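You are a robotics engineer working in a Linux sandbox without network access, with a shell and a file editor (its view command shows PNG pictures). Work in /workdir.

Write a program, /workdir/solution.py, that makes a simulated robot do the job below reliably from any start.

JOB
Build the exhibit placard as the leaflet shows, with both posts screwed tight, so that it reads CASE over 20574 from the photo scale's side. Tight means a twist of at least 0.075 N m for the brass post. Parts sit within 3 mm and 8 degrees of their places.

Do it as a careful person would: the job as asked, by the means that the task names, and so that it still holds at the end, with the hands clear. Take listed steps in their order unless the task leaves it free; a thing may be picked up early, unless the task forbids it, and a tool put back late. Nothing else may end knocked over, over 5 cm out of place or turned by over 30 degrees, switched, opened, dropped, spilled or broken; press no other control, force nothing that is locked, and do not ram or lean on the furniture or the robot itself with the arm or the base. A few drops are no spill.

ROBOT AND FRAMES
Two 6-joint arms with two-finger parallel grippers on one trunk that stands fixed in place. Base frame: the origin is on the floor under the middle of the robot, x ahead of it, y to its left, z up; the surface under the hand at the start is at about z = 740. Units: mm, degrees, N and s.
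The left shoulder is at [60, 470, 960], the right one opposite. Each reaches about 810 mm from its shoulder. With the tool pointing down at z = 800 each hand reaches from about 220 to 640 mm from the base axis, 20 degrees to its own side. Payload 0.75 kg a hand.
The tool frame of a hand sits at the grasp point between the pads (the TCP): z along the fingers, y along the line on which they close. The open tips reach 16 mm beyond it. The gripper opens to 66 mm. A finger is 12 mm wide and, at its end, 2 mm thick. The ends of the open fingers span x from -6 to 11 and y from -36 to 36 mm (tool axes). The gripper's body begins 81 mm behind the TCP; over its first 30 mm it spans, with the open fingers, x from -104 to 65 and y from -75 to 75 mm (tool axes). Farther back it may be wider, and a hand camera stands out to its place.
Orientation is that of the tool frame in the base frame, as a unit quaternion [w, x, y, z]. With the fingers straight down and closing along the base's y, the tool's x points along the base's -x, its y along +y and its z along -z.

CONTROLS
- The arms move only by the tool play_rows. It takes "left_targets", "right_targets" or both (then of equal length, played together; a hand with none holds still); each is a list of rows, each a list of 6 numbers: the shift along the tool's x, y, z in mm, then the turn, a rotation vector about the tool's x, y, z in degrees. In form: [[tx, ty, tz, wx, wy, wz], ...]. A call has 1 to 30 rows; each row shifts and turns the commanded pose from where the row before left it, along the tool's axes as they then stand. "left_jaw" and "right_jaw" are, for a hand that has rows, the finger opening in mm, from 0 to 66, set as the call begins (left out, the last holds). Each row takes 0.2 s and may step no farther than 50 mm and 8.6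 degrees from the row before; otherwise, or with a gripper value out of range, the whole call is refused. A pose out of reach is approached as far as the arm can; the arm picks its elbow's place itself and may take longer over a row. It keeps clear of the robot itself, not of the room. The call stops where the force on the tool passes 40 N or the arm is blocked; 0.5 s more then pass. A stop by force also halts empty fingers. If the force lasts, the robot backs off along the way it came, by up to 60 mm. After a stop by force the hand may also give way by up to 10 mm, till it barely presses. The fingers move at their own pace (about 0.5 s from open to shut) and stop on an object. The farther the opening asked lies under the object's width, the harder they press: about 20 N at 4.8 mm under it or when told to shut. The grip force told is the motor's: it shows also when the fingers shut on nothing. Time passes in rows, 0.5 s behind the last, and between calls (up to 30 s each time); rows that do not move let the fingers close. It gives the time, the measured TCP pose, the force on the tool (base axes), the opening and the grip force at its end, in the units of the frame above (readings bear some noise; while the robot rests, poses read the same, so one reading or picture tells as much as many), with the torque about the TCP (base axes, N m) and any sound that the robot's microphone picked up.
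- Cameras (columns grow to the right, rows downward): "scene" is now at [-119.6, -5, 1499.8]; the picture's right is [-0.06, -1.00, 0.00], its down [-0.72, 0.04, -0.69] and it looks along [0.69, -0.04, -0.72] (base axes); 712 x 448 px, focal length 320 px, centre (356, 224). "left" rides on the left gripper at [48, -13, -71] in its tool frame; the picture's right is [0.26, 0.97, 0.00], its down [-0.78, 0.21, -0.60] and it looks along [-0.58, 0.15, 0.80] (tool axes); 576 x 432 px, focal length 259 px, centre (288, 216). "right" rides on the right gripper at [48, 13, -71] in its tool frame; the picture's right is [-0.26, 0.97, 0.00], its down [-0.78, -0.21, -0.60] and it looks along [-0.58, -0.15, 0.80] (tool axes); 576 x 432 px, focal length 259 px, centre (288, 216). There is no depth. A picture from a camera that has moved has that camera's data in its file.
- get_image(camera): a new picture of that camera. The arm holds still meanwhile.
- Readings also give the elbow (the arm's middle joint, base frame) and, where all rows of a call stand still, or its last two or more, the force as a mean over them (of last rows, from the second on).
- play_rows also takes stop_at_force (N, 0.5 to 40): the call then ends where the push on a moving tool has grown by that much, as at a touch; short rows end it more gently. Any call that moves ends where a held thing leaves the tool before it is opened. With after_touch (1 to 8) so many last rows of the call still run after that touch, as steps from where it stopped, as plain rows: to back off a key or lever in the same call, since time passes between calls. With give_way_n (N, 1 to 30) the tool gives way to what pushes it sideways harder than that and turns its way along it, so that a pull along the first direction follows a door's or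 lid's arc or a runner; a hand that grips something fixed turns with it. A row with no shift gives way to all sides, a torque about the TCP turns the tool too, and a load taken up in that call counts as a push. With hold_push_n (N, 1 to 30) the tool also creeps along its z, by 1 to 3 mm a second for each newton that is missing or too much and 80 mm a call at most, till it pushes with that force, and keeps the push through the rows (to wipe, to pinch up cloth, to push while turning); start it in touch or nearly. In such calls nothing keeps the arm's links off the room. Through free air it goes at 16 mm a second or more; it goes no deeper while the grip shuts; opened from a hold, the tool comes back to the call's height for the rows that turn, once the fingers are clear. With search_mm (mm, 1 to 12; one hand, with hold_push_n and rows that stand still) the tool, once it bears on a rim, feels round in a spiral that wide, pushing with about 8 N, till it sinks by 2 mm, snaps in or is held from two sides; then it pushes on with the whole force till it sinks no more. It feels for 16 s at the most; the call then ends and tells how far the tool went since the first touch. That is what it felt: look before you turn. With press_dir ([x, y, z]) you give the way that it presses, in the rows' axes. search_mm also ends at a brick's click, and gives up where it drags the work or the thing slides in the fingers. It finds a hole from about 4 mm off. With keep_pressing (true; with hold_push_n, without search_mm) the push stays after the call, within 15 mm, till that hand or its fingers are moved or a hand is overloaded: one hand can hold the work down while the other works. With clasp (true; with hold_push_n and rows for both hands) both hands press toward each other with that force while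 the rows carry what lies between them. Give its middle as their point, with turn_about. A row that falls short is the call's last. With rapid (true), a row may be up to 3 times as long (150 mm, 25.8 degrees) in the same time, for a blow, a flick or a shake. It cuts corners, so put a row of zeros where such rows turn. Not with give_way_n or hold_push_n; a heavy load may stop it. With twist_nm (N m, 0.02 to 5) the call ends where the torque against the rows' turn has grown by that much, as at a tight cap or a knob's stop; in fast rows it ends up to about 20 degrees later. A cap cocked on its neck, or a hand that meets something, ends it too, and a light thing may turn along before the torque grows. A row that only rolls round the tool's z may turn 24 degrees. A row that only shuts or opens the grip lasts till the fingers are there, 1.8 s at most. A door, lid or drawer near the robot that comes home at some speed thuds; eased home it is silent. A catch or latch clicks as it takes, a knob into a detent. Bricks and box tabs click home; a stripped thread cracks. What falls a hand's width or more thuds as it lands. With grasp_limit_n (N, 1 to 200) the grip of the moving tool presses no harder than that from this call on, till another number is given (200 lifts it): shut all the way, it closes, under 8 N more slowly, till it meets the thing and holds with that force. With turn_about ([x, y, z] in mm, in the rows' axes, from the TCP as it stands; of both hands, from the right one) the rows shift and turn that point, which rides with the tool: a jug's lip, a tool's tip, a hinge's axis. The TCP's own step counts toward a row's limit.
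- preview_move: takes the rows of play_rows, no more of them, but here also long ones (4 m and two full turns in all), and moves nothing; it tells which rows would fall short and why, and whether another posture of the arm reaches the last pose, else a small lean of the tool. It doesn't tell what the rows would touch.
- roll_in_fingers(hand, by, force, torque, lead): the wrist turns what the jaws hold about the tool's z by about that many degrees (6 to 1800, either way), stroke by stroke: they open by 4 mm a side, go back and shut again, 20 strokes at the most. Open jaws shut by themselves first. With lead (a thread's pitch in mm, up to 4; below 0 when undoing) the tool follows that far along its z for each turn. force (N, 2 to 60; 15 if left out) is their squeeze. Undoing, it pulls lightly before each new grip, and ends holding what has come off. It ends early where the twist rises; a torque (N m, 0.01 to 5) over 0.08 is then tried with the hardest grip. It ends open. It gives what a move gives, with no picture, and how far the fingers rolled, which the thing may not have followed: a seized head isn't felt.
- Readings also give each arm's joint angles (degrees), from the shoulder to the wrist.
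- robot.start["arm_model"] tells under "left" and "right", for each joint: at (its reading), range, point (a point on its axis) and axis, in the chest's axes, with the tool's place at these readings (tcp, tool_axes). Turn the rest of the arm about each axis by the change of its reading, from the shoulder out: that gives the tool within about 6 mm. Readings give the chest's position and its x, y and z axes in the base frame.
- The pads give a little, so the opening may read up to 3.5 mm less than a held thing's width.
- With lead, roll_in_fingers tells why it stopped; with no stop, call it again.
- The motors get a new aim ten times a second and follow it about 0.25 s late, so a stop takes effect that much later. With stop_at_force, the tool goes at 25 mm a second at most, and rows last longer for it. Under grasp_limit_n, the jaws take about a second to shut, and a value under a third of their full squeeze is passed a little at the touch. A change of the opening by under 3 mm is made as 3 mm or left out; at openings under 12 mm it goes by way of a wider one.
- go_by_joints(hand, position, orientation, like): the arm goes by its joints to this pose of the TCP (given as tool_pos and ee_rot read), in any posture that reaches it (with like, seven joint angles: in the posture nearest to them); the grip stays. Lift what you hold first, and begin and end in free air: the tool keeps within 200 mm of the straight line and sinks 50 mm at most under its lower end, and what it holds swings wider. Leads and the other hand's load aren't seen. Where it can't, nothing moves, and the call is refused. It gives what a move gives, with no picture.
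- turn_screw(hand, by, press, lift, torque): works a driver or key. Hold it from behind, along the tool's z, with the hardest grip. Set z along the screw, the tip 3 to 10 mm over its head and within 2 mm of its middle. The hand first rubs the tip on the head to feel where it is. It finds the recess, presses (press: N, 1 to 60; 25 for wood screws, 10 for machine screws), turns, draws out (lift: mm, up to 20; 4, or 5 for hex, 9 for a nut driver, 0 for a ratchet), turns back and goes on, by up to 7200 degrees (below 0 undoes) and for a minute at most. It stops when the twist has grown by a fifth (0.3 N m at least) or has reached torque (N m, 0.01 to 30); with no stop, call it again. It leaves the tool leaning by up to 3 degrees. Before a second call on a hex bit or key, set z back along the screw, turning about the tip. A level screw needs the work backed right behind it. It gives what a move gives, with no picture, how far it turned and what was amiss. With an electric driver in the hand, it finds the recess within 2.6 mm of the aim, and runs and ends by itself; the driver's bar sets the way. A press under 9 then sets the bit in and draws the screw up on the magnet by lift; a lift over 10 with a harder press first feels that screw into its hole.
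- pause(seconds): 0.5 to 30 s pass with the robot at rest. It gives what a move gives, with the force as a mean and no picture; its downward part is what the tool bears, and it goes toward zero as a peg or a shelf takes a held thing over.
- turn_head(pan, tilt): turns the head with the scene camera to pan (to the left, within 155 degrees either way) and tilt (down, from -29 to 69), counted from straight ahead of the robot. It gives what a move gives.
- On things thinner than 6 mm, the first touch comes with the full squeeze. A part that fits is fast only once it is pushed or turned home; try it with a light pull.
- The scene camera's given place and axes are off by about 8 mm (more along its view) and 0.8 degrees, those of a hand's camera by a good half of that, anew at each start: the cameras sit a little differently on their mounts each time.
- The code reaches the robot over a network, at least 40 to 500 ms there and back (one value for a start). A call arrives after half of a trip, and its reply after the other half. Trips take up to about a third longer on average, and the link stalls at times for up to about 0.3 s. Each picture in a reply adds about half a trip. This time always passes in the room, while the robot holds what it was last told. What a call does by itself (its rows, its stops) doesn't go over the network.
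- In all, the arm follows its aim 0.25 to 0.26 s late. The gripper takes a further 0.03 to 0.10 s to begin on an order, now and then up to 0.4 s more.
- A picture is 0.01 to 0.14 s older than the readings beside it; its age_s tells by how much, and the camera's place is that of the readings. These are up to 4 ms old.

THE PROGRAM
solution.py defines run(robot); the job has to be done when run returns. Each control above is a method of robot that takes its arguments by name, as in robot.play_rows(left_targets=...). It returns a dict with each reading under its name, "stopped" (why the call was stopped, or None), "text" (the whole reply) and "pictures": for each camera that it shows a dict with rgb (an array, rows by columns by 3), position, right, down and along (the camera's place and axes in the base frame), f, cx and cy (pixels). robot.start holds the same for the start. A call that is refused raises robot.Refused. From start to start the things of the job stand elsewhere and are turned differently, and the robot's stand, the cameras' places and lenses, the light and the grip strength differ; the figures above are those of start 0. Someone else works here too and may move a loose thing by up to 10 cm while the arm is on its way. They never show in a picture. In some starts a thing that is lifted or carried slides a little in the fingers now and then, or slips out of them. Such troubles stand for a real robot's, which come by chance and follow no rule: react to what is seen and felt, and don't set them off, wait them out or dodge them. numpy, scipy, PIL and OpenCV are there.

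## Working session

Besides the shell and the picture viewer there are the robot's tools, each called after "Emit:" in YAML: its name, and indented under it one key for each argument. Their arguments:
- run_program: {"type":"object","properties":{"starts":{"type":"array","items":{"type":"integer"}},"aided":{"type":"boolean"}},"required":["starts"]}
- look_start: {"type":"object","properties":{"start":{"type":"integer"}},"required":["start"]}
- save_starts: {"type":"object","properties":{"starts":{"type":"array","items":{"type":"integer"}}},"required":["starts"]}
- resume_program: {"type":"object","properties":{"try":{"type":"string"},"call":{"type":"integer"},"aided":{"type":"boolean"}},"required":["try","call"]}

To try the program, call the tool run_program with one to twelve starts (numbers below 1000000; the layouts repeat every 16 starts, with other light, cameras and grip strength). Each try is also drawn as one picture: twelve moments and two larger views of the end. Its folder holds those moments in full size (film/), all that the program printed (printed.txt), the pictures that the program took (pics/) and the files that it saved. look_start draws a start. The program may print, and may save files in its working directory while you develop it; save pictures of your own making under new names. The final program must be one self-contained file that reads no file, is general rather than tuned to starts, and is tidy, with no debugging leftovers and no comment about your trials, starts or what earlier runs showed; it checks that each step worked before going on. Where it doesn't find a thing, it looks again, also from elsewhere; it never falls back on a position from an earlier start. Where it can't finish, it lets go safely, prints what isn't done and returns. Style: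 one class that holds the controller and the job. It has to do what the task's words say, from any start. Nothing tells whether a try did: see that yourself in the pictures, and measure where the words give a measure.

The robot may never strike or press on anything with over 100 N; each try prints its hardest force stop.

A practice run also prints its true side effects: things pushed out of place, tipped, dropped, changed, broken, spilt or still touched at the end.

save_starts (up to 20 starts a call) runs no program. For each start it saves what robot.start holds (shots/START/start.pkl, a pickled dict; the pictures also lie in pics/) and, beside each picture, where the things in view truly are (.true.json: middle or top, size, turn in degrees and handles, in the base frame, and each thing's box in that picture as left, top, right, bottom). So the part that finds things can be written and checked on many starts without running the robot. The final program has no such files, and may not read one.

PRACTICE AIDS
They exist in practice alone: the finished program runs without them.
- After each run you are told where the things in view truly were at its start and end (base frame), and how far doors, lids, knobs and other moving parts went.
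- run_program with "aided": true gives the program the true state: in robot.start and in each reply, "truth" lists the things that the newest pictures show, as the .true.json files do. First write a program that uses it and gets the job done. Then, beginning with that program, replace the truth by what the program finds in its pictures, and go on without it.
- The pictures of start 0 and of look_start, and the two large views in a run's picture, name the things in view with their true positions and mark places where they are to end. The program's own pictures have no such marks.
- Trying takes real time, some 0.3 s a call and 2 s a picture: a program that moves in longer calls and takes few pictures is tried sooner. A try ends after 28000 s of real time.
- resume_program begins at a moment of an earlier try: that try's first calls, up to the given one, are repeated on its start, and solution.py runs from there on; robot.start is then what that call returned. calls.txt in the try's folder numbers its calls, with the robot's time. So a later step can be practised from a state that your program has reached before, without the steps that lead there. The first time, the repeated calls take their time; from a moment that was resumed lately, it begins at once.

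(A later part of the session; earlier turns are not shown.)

```bash
cd /workdir && ls && cp -r src src_028 && wc -l src/* && cat dev/build.py && cat src/a_head.py src/b_parts.py
```

```text
dev
pics
runs
shots
solution.py
src
src_021
src_022
src_023
src_024
src_025
src_026
src_027
start0
v
   286 src/a_head.py
   188 src/b_parts.py
   180 src/c_pictures.py
   423 src/d_state.py
    80 src/e_motion.py
   121 src/f_travel.py
   113 src/f_u_survey.py
   145 src/g_plan.py
   198 src/h_handle.py
   373 src/j_steps.py
  2107 total
import sys,glob
files=sorted(glob.glob('/workdir/src/*.py'))
src=''.join(open(f).read() for f in files)
if len(sys.argv)>1:
    for a,b in (("            if likeness.max() > .55 and","            self.dbg(view, tile, k, size, grey, likeness, contrast, weight)\n"),("        return ways[best][0], poses[best]","        self.merit = merits\n")):
        assert a in src,a; src=src.replace(a,b+a)
    src+='\n'+open('/workdir/dev/devlib.py').read()+'\n'
    for f in sys.argv[1:]: src+=open(f).read()
open('/workdir/solution.py','w').write(src)
open('/workdir/dev/sol.py','w').write(src)
"""Builds the exhibit placard with two arms, in the order of the leaflet.

Lengths are in mm and angles in degrees. A pose is a 4x4 matrix, and most helpers also take
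stacks of poses. A part's frame sits in the middle of its foot, with x along it, z up and its
front toward -y.
"""
import functools
import itertools
from types import SimpleNamespace as Record

import cv2
import numpy as np
from scipy.spatial.transform import Rotation

X, Y, Z = np.eye(3)
RAD = np.pi / 180


# ---------------------------------------------------------------- poses and boxes

def pose(rotation=np.eye(3), place=(0, 0, 0)):
    rotation, place = np.asarray(rotation, float), np.asarray(place, float)
    T = np.zeros(np.broadcast_shapes(rotation.shape[:-2], place.shape[:-1]) + (4, 4))
    T[..., :3, :3], T[..., :3, 3], T[..., 3, 3] = rotation, place, 1
    return T


def shift(x=0, y=0, z=0):
    return pose(place=np.stack(np.broadcast_arrays(x, y, z), -1))


def turn(axis, angle):
    angle = np.asarray(angle, float)[..., None, None] * RAD
    cross = np.cross(np.eye(3), axis)
    return pose(np.eye(3) + np.sin(angle) * cross + (1 - np.cos(angle)) * cross @ cross)


def inv(T):
    back = np.swapaxes(T[..., :3, :3], -1, -2)
    return pose(back, -(back @ T[..., :3, 3:])[..., 0])


def apply(T, points):
    """Points (k, 3), or one point, seen from the frame in which T is given."""
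    points = np.asarray(points, float)
    if points.ndim == 1:
        return T[..., :3, :3] @ points + T[..., :3, 3]
    return points @ np.swapaxes(T[..., :3, :3], -1, -2) + T[..., None, :3, 3]


def twist(v):
    """The pose for a shift and a rotation vector."""
    v = np.asarray(v, float)
    return pose(Rotation.from_rotvec(v[..., 3:] * RAD).as_matrix(), v[..., :3])


def untwist(T):
    return np.concatenate([T[..., :3, 3], Rotation.from_matrix(T[..., :3, :3]).as_rotvec() / RAD], -1)


def adjoint(T):
    """Carries a small twist from the frame T into the frame in which T is given."""
    R = T[:3, :3]
    return np.block([[R, RAD * np.cross(np.eye(3), T[:3, 3]) @ R], [np.zeros((3, 3)), R]])


def between(A, B, shares):
    """Poses on the straight way from A to B."""
    return A @ twist(np.multiply.outer(shares, untwist(inv(A) @ B)))


def norm(v):
    return np.sqrt(np.sum(np.square(v), -1))


def unit(v):
    return v / (norm(v)[..., None] + 1e-9)


def heading(T):
    return np.arctan2(T[1, 0], T[0, 0]) / RAD


def tilt(T):
    """The angle between a pose's z and the vertical."""
    return np.arccos(np.clip(T[..., 2, 2], -1, 1)) / RAD


def grid(*values):
    """All combinations of the values, as one array for each argument."""
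    return [g.ravel() for g in np.meshgrid(*values, indexing="ij")]


def boxes(*spans):
    """Frames and half sizes of boxes, each given as x0, x1, y0, y1, z0, z1."""
    spans = np.array(spans, float).reshape(-1, 3, 2)
    return pose(place=spans.mean(2)), abs(spans[..., 1] - spans[..., 0]) / 2


def moved(T, solid):
    return T @ solid[0], solid[1]


def joined(solids):
    solids = list(solids) + [boxes()]
    return np.concatenate([s[0] for s in solids]), np.concatenate([s[1] for s in solids])


def clearance(frames, halves, solid, enough=40.):
    """The least gap, up to `enough`, between each set of moving boxes (n, k) and the solid."""
    least = np.full(len(frames), enough)
    for frame, half in zip(*solid):
        centres = (frames[..., :3, 3] - frame[:3, 3]) @ frame[:3, :3]
        n, k = np.nonzero(norm(np.maximum(abs(centres) - half, 0)) - norm(halves) < least[:, None])
        if not len(n):
            continue
        t, own = centres[n, k], halves[k]
        R = frame[:3, :3].T @ frames[n, k, :3, :3]
        size = abs(R)
        gap = np.maximum((abs(t) - half - np.einsum("nij,nj->ni", size, own)).max(1),
                         (abs(np.einsum("ni,nij->nj", t, R)) - own - half @ size).max(1))
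        a, b = [1, 2, 0], [2, 0, 1]
        across = (abs(t[:, b, None] * R[:, a] - t[:, a, None] * R[:, b])
                  - half[a, None] * size[:, b] - half[b, None] * size[:, a]
                  - own[:, None, a] * size[:, :, b] - own[:, None, b] * size[:, :, a])
        across = np.where(size < .99, across / np.sqrt(np.maximum(1 - R * R, .01)), -1e3)
        np.minimum.at(least, n, np.maximum(gap, across.max((1, 2))))
    return least


def hidden(eye, points, solid, margin=0.):
    """Which points have one of the solid's boxes between them and the eye."""
    back = inv(solid[0])
    start = apply(back, eye)[:, None]
    way = apply(back, points) - start
    way = np.where(abs(way) < 1e-6, 1e-6, way)
    reach = (solid[1] + margin)[:, None] * np.sign(way)
    enters, leaves = ((-reach - start) / way).max(2), ((reach - start) / way).min(2)
    return ((enters < leaves) & (enters > 0) & (enters < 1)).any(0)


# ---------------------------------------------------------------- the arms

HANDS = ("left", "right")
SIDE = {"left": 1, "right": -1}
OTHER = {"left": "right", "right": "left"}
DOWN = turn(Y, 180)
UPPER_ARM, FOREARM, WRIST = np.hypot(59.55, 300), 300, 199.74
ELBOW_KINK = np.arctan2(59.55, 300) / RAD
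LINKS = ((Z, np.eye(4)), (Y, shift(59.55, 0, 300) @ turn(Y, -90)), (Y, shift(FOREARM)),
         (X, np.eye(4)), (Y, np.eye(4)), (X, shift(WRIST) @ turn(Y, 90)))
JOINT_RANGE = np.array([[-110, -60, 29, -130, 14, -166], [110, 67.5, 150, 130, 120, 166]])
TRIM_LIMIT = np.array([.5, .9, .8, 1, 1, 1])
OPEN = 66
PAD = np.array([3., 0, 6])
FINGER_CORNERS = np.array([[8.47, .42, 18.06], [-1.26, .05, 16.31], [15.93, 19.55, -22], [-20.85, 5.47, -37]])
FINGER_KNUCKLE = np.array([[25, 3, -36], [31, 5, -46], [25, 24, -37], [30, 27, -46], [19, 3, -28]])
FOREARM_BOX = boxes((-20, 330, -35, 35, -35, 35))


def link_frames(q):
    """The frames that the six joints turn, then the tool's, all from the shoulder."""
    T, frames = np.eye(4), []
    for (axis, link), angle in zip(LINKS, np.moveaxis(np.asarray(q, float), -1, 0)):
        frames.append(T @ turn(axis, angle))
        T = frames[-1] @ link
    return frames + [T]


def forward(q):
    return link_frames(q)[-1]


def joint_slopes(q):
    """The twist of the tool, in its own frame, for a degree of each joint."""
    frames = link_frames(q)
    return np.array([adjoint(inv(frames[-1]) @ frame)[:, 3:] @ axis for frame, (axis, _) in zip(frames, LINKS)]).T


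def inverse(T):
    """Joint angles for a tool pose given from the shoulder; a pose too far gets a straight arm."""
    wrist = T[..., :3, 3] - WRIST * T[..., :3, 2]
    far = np.clip(norm(wrist), 60, UPPER_ARM + FOREARM - 1e-6)
    swing = np.arctan2(wrist[..., 1], wrist[..., 0]) / RAD
    bend = np.arccos((far ** 2 - UPPER_ARM ** 2 - FOREARM ** 2) / (2 * UPPER_ARM * FOREARM)) / RAD
    lift = (np.arctan2(norm(wrist[..., :2]), wrist[..., 2])
            - np.arccos((UPPER_ARM ** 2 + far ** 2 - FOREARM ** 2) / (2 * UPPER_ARM * far))) / RAD
    rest = inv(turn(Z, swing) @ turn(Y, lift + bend - 90)) @ T @ turn(Y, -90)
    return np.stack([swing, lift - ELBOW_KINK, bend + ELBOW_KINK,
                     np.arctan2(rest[..., 1, 0], -rest[..., 2, 0]) / RAD,
                     np.arccos(np.clip(rest[..., 0, 0], -1, 1)) / RAD,
                     np.arctan2(rest[..., 0, 1], rest[..., 0, 2]) / RAD], -1)


def joint_room(q):
    """How far the joints are from the nearest end of their working range."""
    return np.minimum(q - JOINT_RANGE[0], JOINT_RANGE[1] - q).min(-1)


def joint_give(q):
    """How far each joint sags under the arm's weight, and how far a command must lead it before it moves."""
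    frames = link_frames(q)
    weights = apply(frames[6], -120 * Z), frames[4][:3, 3], frames[2][:3, 3]
    levers = np.array([np.cross(weights - frame[:3, 3], -Z) @ frame[:3, :3] @ axis / 100
                       for frame, (axis, _) in zip(frames, LINKS)])
    load = (levers * [[0, 0, 0], [.5, .25, .4], [.6, .4, 0], [1, 0, 0], [1, 0, 0], [0, 0, 0]]).sum(1)
    return ([0, .1, 0, 0, .1, 0] + load * [0, .25, .17, .65, .3, 0],
            [.22, .12, .34, .1, .1, .22] + abs(load) * [0, .14, .02, 0, 0, 0])


def gripper_boxes(hand, gap):
    """Boxes round the fingers, the palm and the camera in the tool's frame, for each opening."""
    steps = ((-3, 10, 5, 8, 17), (-6, 13, 10, -2, 8), (-10, 16, 15, -12, -2), (-15, 21, 22, -26, -12),
             (-24, 31, 29, -75, -26))
    fingers = [(x0, x1, 0, s * thick, z0, z1) for x0, x1, thick, z0, z1 in steps for s in (-1, 1)]
    palm = [(-16, 35, -76, 76, -101, -75), (28, 68, -SIDE[hand], -25 * SIDE[hand], -93, -68),
            (-50, 50, -60, 60, -125, -81), (-80, -50, -46, 46, -145, -87), (-109, -80, -30, 30, -145, -93),
            (-42, 42, -42, 42, -235, -125)]
    spread = np.multiply.outer(gap, [-.5, .5] * len(steps) + [0] * len(palm))
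    return moved(shift(y=spread), boxes(*fingers, *palm))


# ---------------------------------------------------------------- edge models

# Each edge has a tint: a mix of log colours that is larger inside it than outside. A grey edge may
# show by either of two mixes, as the thing can be in light or in shade.
BLUE, DARK, GOLD, WHITE, GREY = range(5)
MIXES = np.array([[-.8, 0, .8], [-.3, -.3, -.3], [0, 1, -1], [0, 0, .8]], np.float32)
TINTS = MIXES[[[BLUE, BLUE], [DARK, DARK], [GOLD, GOLD], [WHITE, WHITE], [WHITE, BLUE]]]


def edge_points(points, along, tint, face=(0, 0, 0), next_face=(0, 0, 0), radius=0.):
    """Rows of point, direction, the two faces' normals, tint and rounding.

    An edge shows where just one of its faces is turned to the eye; one without faces always shows.
    """
    columns = [np.broadcast_to(c, points.shape) for c in (points, along, face, next_face)]
    return np.c_[np.hstack(columns), np.full(len(points), tint), np.full(len(points), radius)]


def straight(a, b, tint, step, face=(0, 0, 0), next_face=(0, 0, 0), radius=0.):
    a, b = np.array(a, float), np.array(b, float)
    count = max(2, int(norm(b - a) / step))
    shares = (np.arange(count)[:, None] + 1) / (count + 1)
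    return edge_points(a + shares * (b - a), unit(b - a), tint, face, next_face, radius)


def outline(span, tint, step, radius=0.):
    """The edges of a box with rounded corners, as seen against what lies behind it."""
    (frame,), (half,) = boxes(span)
    half, rows = half - radius, []
    for i, j in ((0, 1), (1, 2), (2, 0)):
        for u, v in itertools.product((-1, 1), repeat=2):
            face, next_face = u * np.eye(3)[i], v * np.eye(3)[j]
            middle, reach = frame[:3, 3] + (face + next_face) * half, np.cross(face, next_face) * half
            rows.append(straight(middle - reach, middle + reach, tint, step, face, next_face, radius))
    return np.vstack(rows)


def patch(middle, u, v, tint, step):
    """The edges of a flat rectangle with half sides u and v, which faces along u x v."""
    corners = [np.array(middle, float) + s * u + t * v for s, t in ((-1, -1), (1, -1), (1, 1), (-1, 1))]
    return np.vstack([straight(corners[i - 1], corners[i], tint, step, unit(np.cross(u, v))) for i in range(4)])


def ring(middle, radius, tint, count, face=Z, rim=False):
    """The edge of a flat disc, or with `rim` that of a rod's end."""
    angles = np.arange(count) * 2 * np.pi / count
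    out = np.c_[np.cos(angles), np.sin(angles), np.zeros(count)]
    return edge_points(np.array(middle) + radius * out, np.cross(face, out), tint, face, out * rim)


def rod(z0, z1, radius, tint, step):
    return np.vstack([straight(a * Z, b * Z, tint, step, radius=radius) for a, b in ((z0, z1), (z1, z0))])


def finger_edges(gap):
    rows = []
    for side in (-1, 1):
        tip, heel, outer, inner = (FINGER_CORNERS + Y * gap / 2) * [1, side, 1]
        for a, b in ((tip + .6 * (outer - tip), tip), (.8 * tip + .2 * heel, .25 * tip + .75 * heel),
                     (heel, heel + .9 * (inner - heel))):
            rows.append(straight(*(a, b)[::side], DARK, 1.))
    return np.vstack(rows)


# ---------------------------------------------------------------- the parts

TABLE = 740.
PLATE = 24.
ROW = 20.
PITCH = 48.
HOLE = 138.
FRAME = -29.
SLOT = 12.
STUB = 10.
SHOULDER = 50.
POST = 132.
THREAD = 4.
SOCKET = 22.
STORED = 30.
PAIR = 30.
TILES = ("number", "letter")
BARS = ("rail", "title", "scale")
SPREAD = 20
RELEASE = 12
RELAY = 3
AWKWARD = 7
HOPELESS = 11
HOVER = 16
OVER_TILES = 68
TIGHT = .075
SCALE_ROLL = 28
NUDGED = np.array([7, 7, .1, .1, .1, 4])

TEXT = {"number": "20574", "letter": "CASE"}

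# The table, the wall behind it and the robot's trunk. The other kits lie at the table's two ends; they
# and the area between them are given with y counted from the middle of this kit's place.
DESK = boxes((150, 1200, -1200, 1200, 0, TABLE))
ROOM = joined([DESK, boxes((850, 1200, -1200, 1200, TABLE, 2000), (-200, 140, -560, 560, 0, 910),
                           (-200, 40, -100, 100, 910, 1600))])
KITS = boxes((150, 1200, 720, 1300, TABLE, TABLE + 80), (320, 475, 615, 720, TABLE, TABLE + 25),
             (660, 1200, 670, 1300, TABLE, TABLE + 270), (150, 1200, -1300, -620, TABLE, TABLE + 50),
             (300, 480, -620, -505, TABLE, TABLE + 50), (480, 1200, -1300, -505, TABLE, TABLE + 160))
WORK_AREA = np.array([[215, -540], [790, 610]])


def base_edges():
    rows = [outline((-160, 160, -55, 55, 2.5, PLATE), BLUE, 5)]
    rows += [patch((PITCH * i, ROW, PLATE), 20.6 * X, 6.6 * Y, DARK, 3) for i in range(-2, 3)]
    for s in (-1, 1):
        rows += [ring((s * HOLE, ROW, PLATE), 3.2, DARK, 10), ring((s * HOLE, -35, PLATE + .5), 3.7, GOLD, 10)]
        long = outline((-100, 100, FRAME + 13 * s, FRAME + 15.8 * s, PLATE, PLATE + 4), GOLD, 5)
        short = outline((101.6 * s, 104.4 * s, FRAME - 11, FRAME + 11, PLATE, PLATE + 4), GOLD, 3)
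        rows += [long[abs(long[:, 3]) > .5], short[abs(short[:, 4]) > .5]]
    return np.vstack(rows)


def rail_edges():
    return np.vstack([outline((-152, 152, -12, 12, 0, 18), BLUE, 4)]
                     + [patch((PITCH * (i - 1.5), 0, 18), 20.6 * X, 6.6 * Y, DARK, 3) for i in range(4)]
                     + [ring((s * HOLE, 0, 18), 6.8, DARK, 16) for s in (-1, 1)])


def title_edges():
    """The bar's outline, its sockets, and its two labels, which don't count in a grazing view."""
    labels = np.vstack([patch((0, 11.2 * s, 18), -126 * s * X, 14.5 * Z, WHITE, 5) for s in (-1, 1)])
    labels[:, 8] = -.25
    sockets = [ring((s * HOLE, 0, 0), 6.5, DARK, 24, -Z) for s in (-1, 1)]
    return np.vstack([outline((-152, 152, -11, 11, 0, 36), BLUE, 3), labels] + sockets)


def scale_edges():
    squares = np.vstack([patch((x, 5 if i % 2 == 0 else -5, 16), 5 * X, 5 * Y, DARK, 3)
                         for i, x in enumerate(range(-95, 100, 10))])
    rim = outline((-100, 100, -12, 12, 0, 16), GREY, 3)
    return np.vstack([rim, squares[(abs(squares[:, 4]) > .5) & (abs(squares[:, 0]) < 99)]])


def block_edges():
    slots = [patch((x, y, 16), 21 * X, 7 * Y, DARK, 6) for x in (-58, 0, 58) for y in (-62, 0, 62)]
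    return np.vstack(slots + [outline((-90, 90, -80, 80, 0, 16), GOLD, 5)])


def post_edges(foot):
    """The edges of a post that shows from the height `foot` up."""
    shoulder = ring(SHOULDER * Z, 7.9, DARK, 24, rim=True)
    shoulder = edge_points(shoulder[:, :3], -shoulder[:, 3:6], DARK, shoulder[:, 9:12])
    return np.vstack([rod(SHOULDER + 8, POST - 5, 5.6, GOLD, 3), rod(foot, SHOULDER, 7.7, GOLD, 2.5), shoulder,
                      ring(POST * Z, 3.6, GOLD, 14, rim=True), ring(foot * Z, 7.8, GOLD, 40, -Z, rim=True)])


def grips(width, along, height, spins, leans, cost=0., back=0., rest=np.eye(4)):
    """Tool poses, in a part's frame, with the pads on it as it lies in a rest. A negative lean puts the camera low."""
    x, spin, lean = grid(along, spins, leans)
    poses = inv(rest) @ shift(x, 0, height) @ turn(Z, spin) @ turn(Y, lean) @ DOWN @ shift(*-PAD - back * Z)
    return poses, np.full(len(x), width), cost + abs(x) / 25 + np.maximum(lean, 0) / 60


def lying(span, axis, angles):
    """The poses in which a box lies on the table when it is turned about an axis."""
    (frame,), (half,) = boxes(span)
    turns = turn(axis, angles)
    return shift(z=abs(turns[:, 2, :3]) @ half) @ turns @ inv(frame)


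def shape(edges, solid, colour, families=(), spins=(0, 180), rests=(np.eye(4),), passes=(), depth_doubt=.002,
          nearness=(190, 250)):
    """What is known of a kind of part.

    `colour` is the least of each mix that it has over the table, and the share of it that has them.
    `spins` are the turns that leave it the same, `rests` the ways it may lie, the usual one first, and
    `passes` the rolls at which one hand may pass it to the other. `depth_doubt` tells how well one
    picture ranges it, and `nearness` how far off to look at it.
    """
    return Record(edges=edges, solid=solid, colour=np.array(colour[:4]), fill=colour[4], spins=turn(Z, spins),
                  grips=[np.concatenate(column) for column in zip(*families)], rests=np.array(rests),
                  passes=turn(X, passes), depth_doubt=depth_doubt, nearness=nearness)


def bar_shape(edges, length, width, height, colour, pad):
    span = (-length / 2, length / 2, -width / 2, width / 2, 0, height)
    rests = lying(span, X, [0, 90, 180, 270])
    families = [grips(width, (-22, 0, 22), pad, (0, 180), range(-35, 36, 7)),
                grips(width, (-36, 36), pad, (0, 180), range(-49, 50, 7), cost=1.5)]
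    families += [grips(across, (-30, 0, 30), max(up - 11, 15), (0, 180), range(-48, 49, 16), cost=2, rest=rest)
                 for rest, (across, up) in zip(rests[1:], ((height, width), (width, height), (height, width)))]
    return shape(edges, boxes(span), colour, families, rests=rests, passes=(45, 135, 225, 315))


def tile_shape(tint, colour):
    span = (-20, 20, -6, 6, 0, 50)
    standing, flat = lying(span, Y, [0, 90, 180, 270]), lying(span, X, [90, 270])
    families = [grips(12, [0], 38, (0, 180), range(-50, 51, 10)),
                grips(12, (-9, 0, 9), 43, (0, 180), range(-60, 61, 10), cost=1),
                grips(40, [0], 38, (90, 270), range(-45, 46, 15), cost=1.5, back=2),
                grips(40, [0], 36, (90, 270), (-62, -55, 55, 62), cost=1.5, back=10)]
    families += [grips(12, [0], pad, (0, 180), range(-50, 51, 25), cost=2, rest=rest)
                 for rest, pad in zip(standing[1:], (28, 38, 28))]
    families += [grips(40, (0,), 6, (90, 270), (-20, 0, 20), cost=back / 3 - 1, back=back, rest=rest)
                 for rest in flat for back in (9, 12)]
    return shape(outline(span, tint, 2, 1.5), boxes(span), colour, families, [0], [*standing, *flat],
                 depth_doubt=.008, nearness=(130, 170))


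def post_shape(foot):
    spins = range(0, 360, 15)
    families = [grips(16, [0], 45, spins, (-30, -40, -50)), grips(11, [0], POST - 14, spins, (-50, -60), cost=1)]
    if foot == STUB:
        families += [grips(16, [0], 38, spins, (-52, -62, -80, -100), cost=2, back=7)]
        families += [grips(11, [0], pad, spins, (-60, -85, -115), cost=2, back=7) for pad in (80, POST - 14)]
    solid = boxes((-6, 6, -6, 6, foot - STUB, POST), (-8, 8, -8, 8, foot, SHOULDER))
    rests = [shift(z=6), shift(z=8) @ turn(Y, 91) @ shift(z=-SHOULDER)]
    return shape(post_edges(foot), solid, BRASS, families, spins, rests, (0, 0, 30, 60), .025, (150, 200))


def leaflet_shape():
    lean = turn(X, -28)
    edges = patch(apply(lean, 149 * Z), 210 * X, apply(lean, 149 * Z), WHITE, 12)
    edges = np.vstack([edges, straight(-210 * X, 210 * X, BLUE, 6, -Y)])
    return shape(edges, moved(lean, boxes((-210, 210, 0, 8, 0, 298))), PAPER)


def pair_shape(post):
    """Two stored posts side by side."""
    sides = [shift(x) for x in (-PAIR, PAIR)]
    edges = np.vstack([np.c_[apply(side, post.edges[:, :3]), post.edges[:, 3:]] for side in sides])
    solid = joined(moved(side, (post.solid[0][:1], post.solid[1][:1])) for side in sides)
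    return shape(edges, solid, BRASS, rests=post.rests[:1])


NAVY, LABELLED = (.4, -.15, -9, -9, .7), (.2, -9, -9, -9, .7)
PAPER, CHEQUERED = (.14, -9, -9, .12, .7), (.14, -9, -9, .12, .5)
YELLOW, BRASS, WOOD = (-9, -9, .42, -9, .75), (-9, -9, .2, -9, .6), (-9, -9, .07, .08, .6)
SHAPES = {
    "base": shape(base_edges(), boxes((-160, 160, -55, 55, 0, PLATE)), NAVY, nearness=(200, 280)),
    "rail": bar_shape(rail_edges(), 304, 24, 18, NAVY, 15),
    "title": bar_shape(title_edges(), 304, 22, 36, LABELLED, 25),
    "leaflet": leaflet_shape(),
    "scale": bar_shape(scale_edges(), 200, 24, 16, CHEQUERED, 19.5),
    "block": shape(block_edges(), boxes((-90, 90, -80, 80, 0, 16)), WOOD),
    "post": post_shape(STORED),
    "letter": tile_shape(GOLD, YELLOW),
    "number": tile_shape(GREY, PAPER),
}
COUNTS = {"letter": 4, "number": 5, "post": 2}
SCENERY = ("leaflet", "block")
BARE_POST, POST_PAIR = post_shape(STUB), pair_shape(SHAPES["post"])

# The turns that leave a tile's outline the same; and where its two glyphs are: middle, right, up and height.
FLIPS = shift(z=25) @ np.array([np.eye(4), turn(Z, 180), turn(Y, 180), turn(X, 180)]) @ shift(z=-25)
MARKS = (((0, -6, 30.5), X, Z, 29), ((0, 0, 50), X, Y, 8.6))
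```

```bash
cd /workdir && cat src/c_pictures.py
```

```text
# ---------------------------------------------------------------- pictures

def pixels(view, points):
    """Where points given in the camera's frame lie in its picture."""
    return points[..., :2] / np.maximum(points[..., 2:], 1e-3) * view.f + view.centre


def sample(image, uv):
    flat = uv.reshape(len(uv), -1, 2).astype(np.float32)
    values = cv2.remap(image, flat[..., 0], flat[..., 1], cv2.INTER_LINEAR, borderMode=cv2.BORDER_REPLICATE)
    return values.reshape(uv.shape[:-1] + image.shape[2:])


def look_up(image, uv):
    """The nearest pixels' values; places beyond the picture read as its border."""
    rows, columns = image.shape[:2]
    return image[np.clip(uv[..., 1] + .5, 0, rows - 1).astype(int), np.clip(uv[..., 0] + .5, 0, columns - 1).astype(int)]


def project(view, T, edges):
    """Edges of a part posed at T from the camera: points, pixels, outward normals, and which show."""
    sight = unit(inv(T)[..., None, :3, 3] - edges[:, :3])
    first = ((sight * edges[:, 6:9]).sum(-1) > .03) | ~edges[:, 6:9].any(1)
    second = (sight * edges[:, 9:12]).sum(-1) > .03
    out = unit(np.cross(edges[:, 3:6], sight)) * np.where(first, 1., -1.)[..., None]
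    points = apply(T, edges[:, :3] + edges[:, 13:] * out)
    normals = unit((out @ np.swapaxes(T[..., :3, :3], -1, -2))[..., :2])
    uv = pixels(view, points)
    return points, uv, normals, (first != second) & (points[..., 2] > 15) & look_up(view.free, uv)


def edge_slopes(view, T, points, normals):
    """How far each edge point moves along its normal for a small twist of the part."""
    push = np.c_[normals, -(normals * points[:, :2]).sum(1) / points[:, 2]] * view.f / points[:, 2:]
    return np.c_[push @ T[:3, :3], RAD * np.cross(points - T[:3, 3], push) @ T[:3, :3]]


def find_edges(view, uv, normals, tints, reach):
    """The offset of the best edge along each normal, and how far it can be trusted."""
    steps = np.arange(-reach - 2.5, reach + 2.6, .5)
    along = np.c_[-normals[:, 1], normals[:, 0]]
    places = (uv[:, None, None] + steps[:, None, None] * normals[:, None, None]
              + np.array([-1., 0, 1])[:, None] * along[:, None, None])
    colours = sample(view.image, places).mean(2)
    level = np.einsum("nsc,nmc->nsm", np.log(colours + 10), TINTS[tints])
    drops = (level[:, 2:-6] - level[:, 6:-2]).max(2)
    drop = drops[:, 1:-1]
    peak = (drop >= drops[:, :-2]) & (drop > drops[:, 2:])
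    merit = peak * np.minimum(drop, .25 + .15 * drop) * np.exp(-.5 * (steps[5:-5] / reach) ** 2)
    each, best = np.arange(len(uv)), merit.argmax(1)
    around = colours[each[:, None], best[:, None] + np.arange(11)]
    profile = np.einsum("nsc,nc->ns", around, around[:, 2] - around[:, 8])
    slope = profile[:, :-4] - profile[:, 4:]
    top = slope[:, 1:-1].argmax(1) + 1
    a, b, c = (slope[each, top + k] for k in (-1, 0, 1))
    offset = steps[best + top + 2] + np.clip(.25 * (a - c) / np.minimum(a - 2 * b + c, -1e-6), -.5, .5)
    strength = merit[each, best]
    return offset, (strength > .05) * np.minimum(strength / .2, 1)


def edge_maps(view, tint, spread):
    """For eight directions, how near each pixel is to an edge of that tint that faces that way."""
    if (tint, spread) not in view.maps:
        level = np.log(cv2.GaussianBlur(view.image, (0, 0), view.blur) + 10) @ TINTS[tint].T
        gx, gy = (-cv2.Sobel(level, cv2.CV_32F, *order) / 8 for order in ((1, 0), (0, 1)))
        size = np.hypot(gx, gy) + 1e-6
        strength = np.clip((size - .015) / .05, 0, 1) * view.free[..., None]
        disc = cv2.getStructuringElement(cv2.MORPH_ELLIPSE, (spread | 1, spread | 1))
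        layers = []
        for angle in np.arange(8) * np.pi / 4:
            facing = np.clip(((gx * np.cos(angle) + gy * np.sin(angle)) / size - .75) / .15, 0, 1)
            layer = (255 * strength * facing).astype(np.uint8)
            layer = cv2.dilate(np.maximum(layer[..., 0], layer[..., 1]), disc)
            layers.append(cv2.GaussianBlur(layer, (0, 0), spread / 2.5))
        view.maps[tint, spread] = np.array(layers)
    return view.maps[tint, spread]


def edge_support(view, T, edges, spread):
    """For each pose, the share of the part's edges that the picture bears out."""
    _, uv, normals, shown = project(view, T, edges)
    rows, columns = view.free.shape
    u, v = np.clip(uv[..., 0] + .5, 0, columns - 1).astype(int), np.clip(uv[..., 1] + .5, 0, rows - 1).astype(int)
    way = np.round(np.arctan2(normals[..., 1], normals[..., 0]) * 4 / np.pi).astype(int) % 8
    support = np.zeros(u.shape)
    for tint in np.unique(edges[:, 12]).astype(int):
        k = edges[:, 12] == tint
        support[:, k] = edge_maps(view, tint, spread)[way[:, k], v[:, k], u[:, k]] / 255
    count = shown.sum(1)
    return (support * shown).sum(1) / (.7 * count + .3 * count.max() + 1)


def some_edges(edges, rng, count=140):
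    """A sample of edge points in which a part's short sides count as well as its long ones."""
    way = abs(edges[:, 3:6]).argmax(1)
    return edges[np.argsort(rng.exponential(size=len(edges)) * np.bincount(way)[way])[:count]]


def search(view, T, edges, cover, rng, count=1500):
    """The likeliest twists of a part from T, best first, within the given covariance."""
    edges = some_edges(edges, rng)
    root = np.linalg.cholesky(cover + 1e-6 * np.eye(6))
    guesses, scatter = rng.normal(size=(count, 6)) * 1.25, .45
    for spread in (9, 6, 6, 3, 3):
        merit = edge_support(view, T @ twist(guesses @ root.T), edges, spread) - .006 * norm(guesses) ** 2
        best = guesses[np.argsort(-merit)[:20]]
        guesses = np.vstack([best, np.repeat(best, 20, 0) + rng.normal(size=(400, 6)) * scatter
                             * rng.uniform(.2, 1, (400, 1))])
        scatter *= .6
    return best @ root.T


def fit_edges(view, T, edges, cover, start, reaches):
    """Draws a part's edges onto the picture's, starting at a twist from the expected pose T."""
    prior, change = np.linalg.inv(cover + 1e-6 * np.eye(6)), np.array(start, float)
    for reach in reaches:
        now = T @ twist(change)
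        points, uv, normals, shown = project(view, now, edges)
        if shown.sum() < 10:
            return None
        offset, trust = find_edges(view, uv[shown], normals[shown], edges[shown, 12].astype(int), reach)
        slopes = edge_slopes(view, now, points[shown], normals[shown])
        slopes[:, :3] = slopes[:, :3] @ twist(change)[:3, :3].T
        wanted = offset + slopes @ change
        for share in (.7, .45, .3, .25):
            miss = wanted - slopes @ change
            weights = trust / (1 + (miss / (share * max(reach, 3))) ** 2) ** 2 / (.4 + shown.sum() / 250)
            weight = slopes.T @ (slopes * weights[:, None])
            pull = slopes.T @ (weights * wanted)
            change = np.linalg.solve(weight + prior, pull)
    agrees = (trust > 0) & (abs(wanted - slopes @ change) < 1.2)
    return Record(change=change, weight=weight, pull=pull, share=agrees.mean(), count=agrees.sum(),
                  surprise=change @ prior @ change, uv=uv[shown], agrees=agrees)


def fit_score(view, T, edges, cover):
    """How many more of a part's edge points a picture bears out than not, near the pose T."""
    fit = fit_edges(view, T, edges, cover, np.zeros(6), (4, 3, 2))
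    return 2 * fit.count - len(fit.agrees) if fit else 0


def coloured(view, colour, table):
    """Which pixels have at least the given tints, counted from the table's colour."""
    smooth = cv2.GaussianBlur(view.image, (0, 0), view.blur)
    return (np.log((smooth + 10) / (table + 10)) @ MIXES.T > colour).all(-1)


def shadow(view, solid):
    """The pixels that boxes, given in the camera's frame, cover."""
    covered = np.zeros(view.free.shape, np.uint8)
    for frame, half in zip(*solid):
        corners = apply(frame, np.stack(grid(*[(-1, 1)] * 3), -1) * (half + 2))
        if corners[:, 2].max() > 20:
            corners[:, 2] = np.maximum(corners[:, 2], 20)
            cv2.fillConvexPoly(covered, cv2.convexHull(pixels(view, corners).round().astype(np.int32)), 1)
    return covered > 0


def glyph_image(glyph):
    """A glyph as dark strokes, 24 pixels high."""
    canvas = np.zeros((200, 200), np.uint8)
    cv2.putText(canvas, glyph, (40, 150), cv2.FONT_HERSHEY_SIMPLEX, 4, 255, 14)
    x, y, width, height = cv2.boundingRect(canvas)
    width_wanted = 16 if glyph.isdigit() else 24 if glyph in "CA" else 20
    ink = cv2.resize(canvas[y:y + height, x:x + width], (width_wanted, 24), interpolation=cv2.INTER_AREA)
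    return -cv2.GaussianBlur(np.pad(ink, [[1], [13 - width_wanted // 2]]).astype(np.float32), (0, 0), .8)


def finger_mask(view, mount, gap):
    """Which pixels of a hand camera's picture look past its own fingers."""
    free = np.ones(view.free.shape, np.uint8)
    for side in (-1, 1):
        corners = np.vstack([FINGER_CORNERS, FINGER_KNUCKLE])
        uv = pixels(view, apply(inv(mount), (corners + Y * gap / 2) * [1, side, 1]))
        far = [uv[1] + (uv[3] - uv[1]) * 4, uv[0] + (uv[2] - uv[0]) * 8]
        for hull in (uv[:4], uv[3:]):
            cv2.fillConvexPoly(free, cv2.convexHull(np.vstack([hull, far]).clip(-9000, 9000).astype(np.int32)), 0)
    return cv2.erode(free, np.ones((7, 7), np.uint8)) > 0
```

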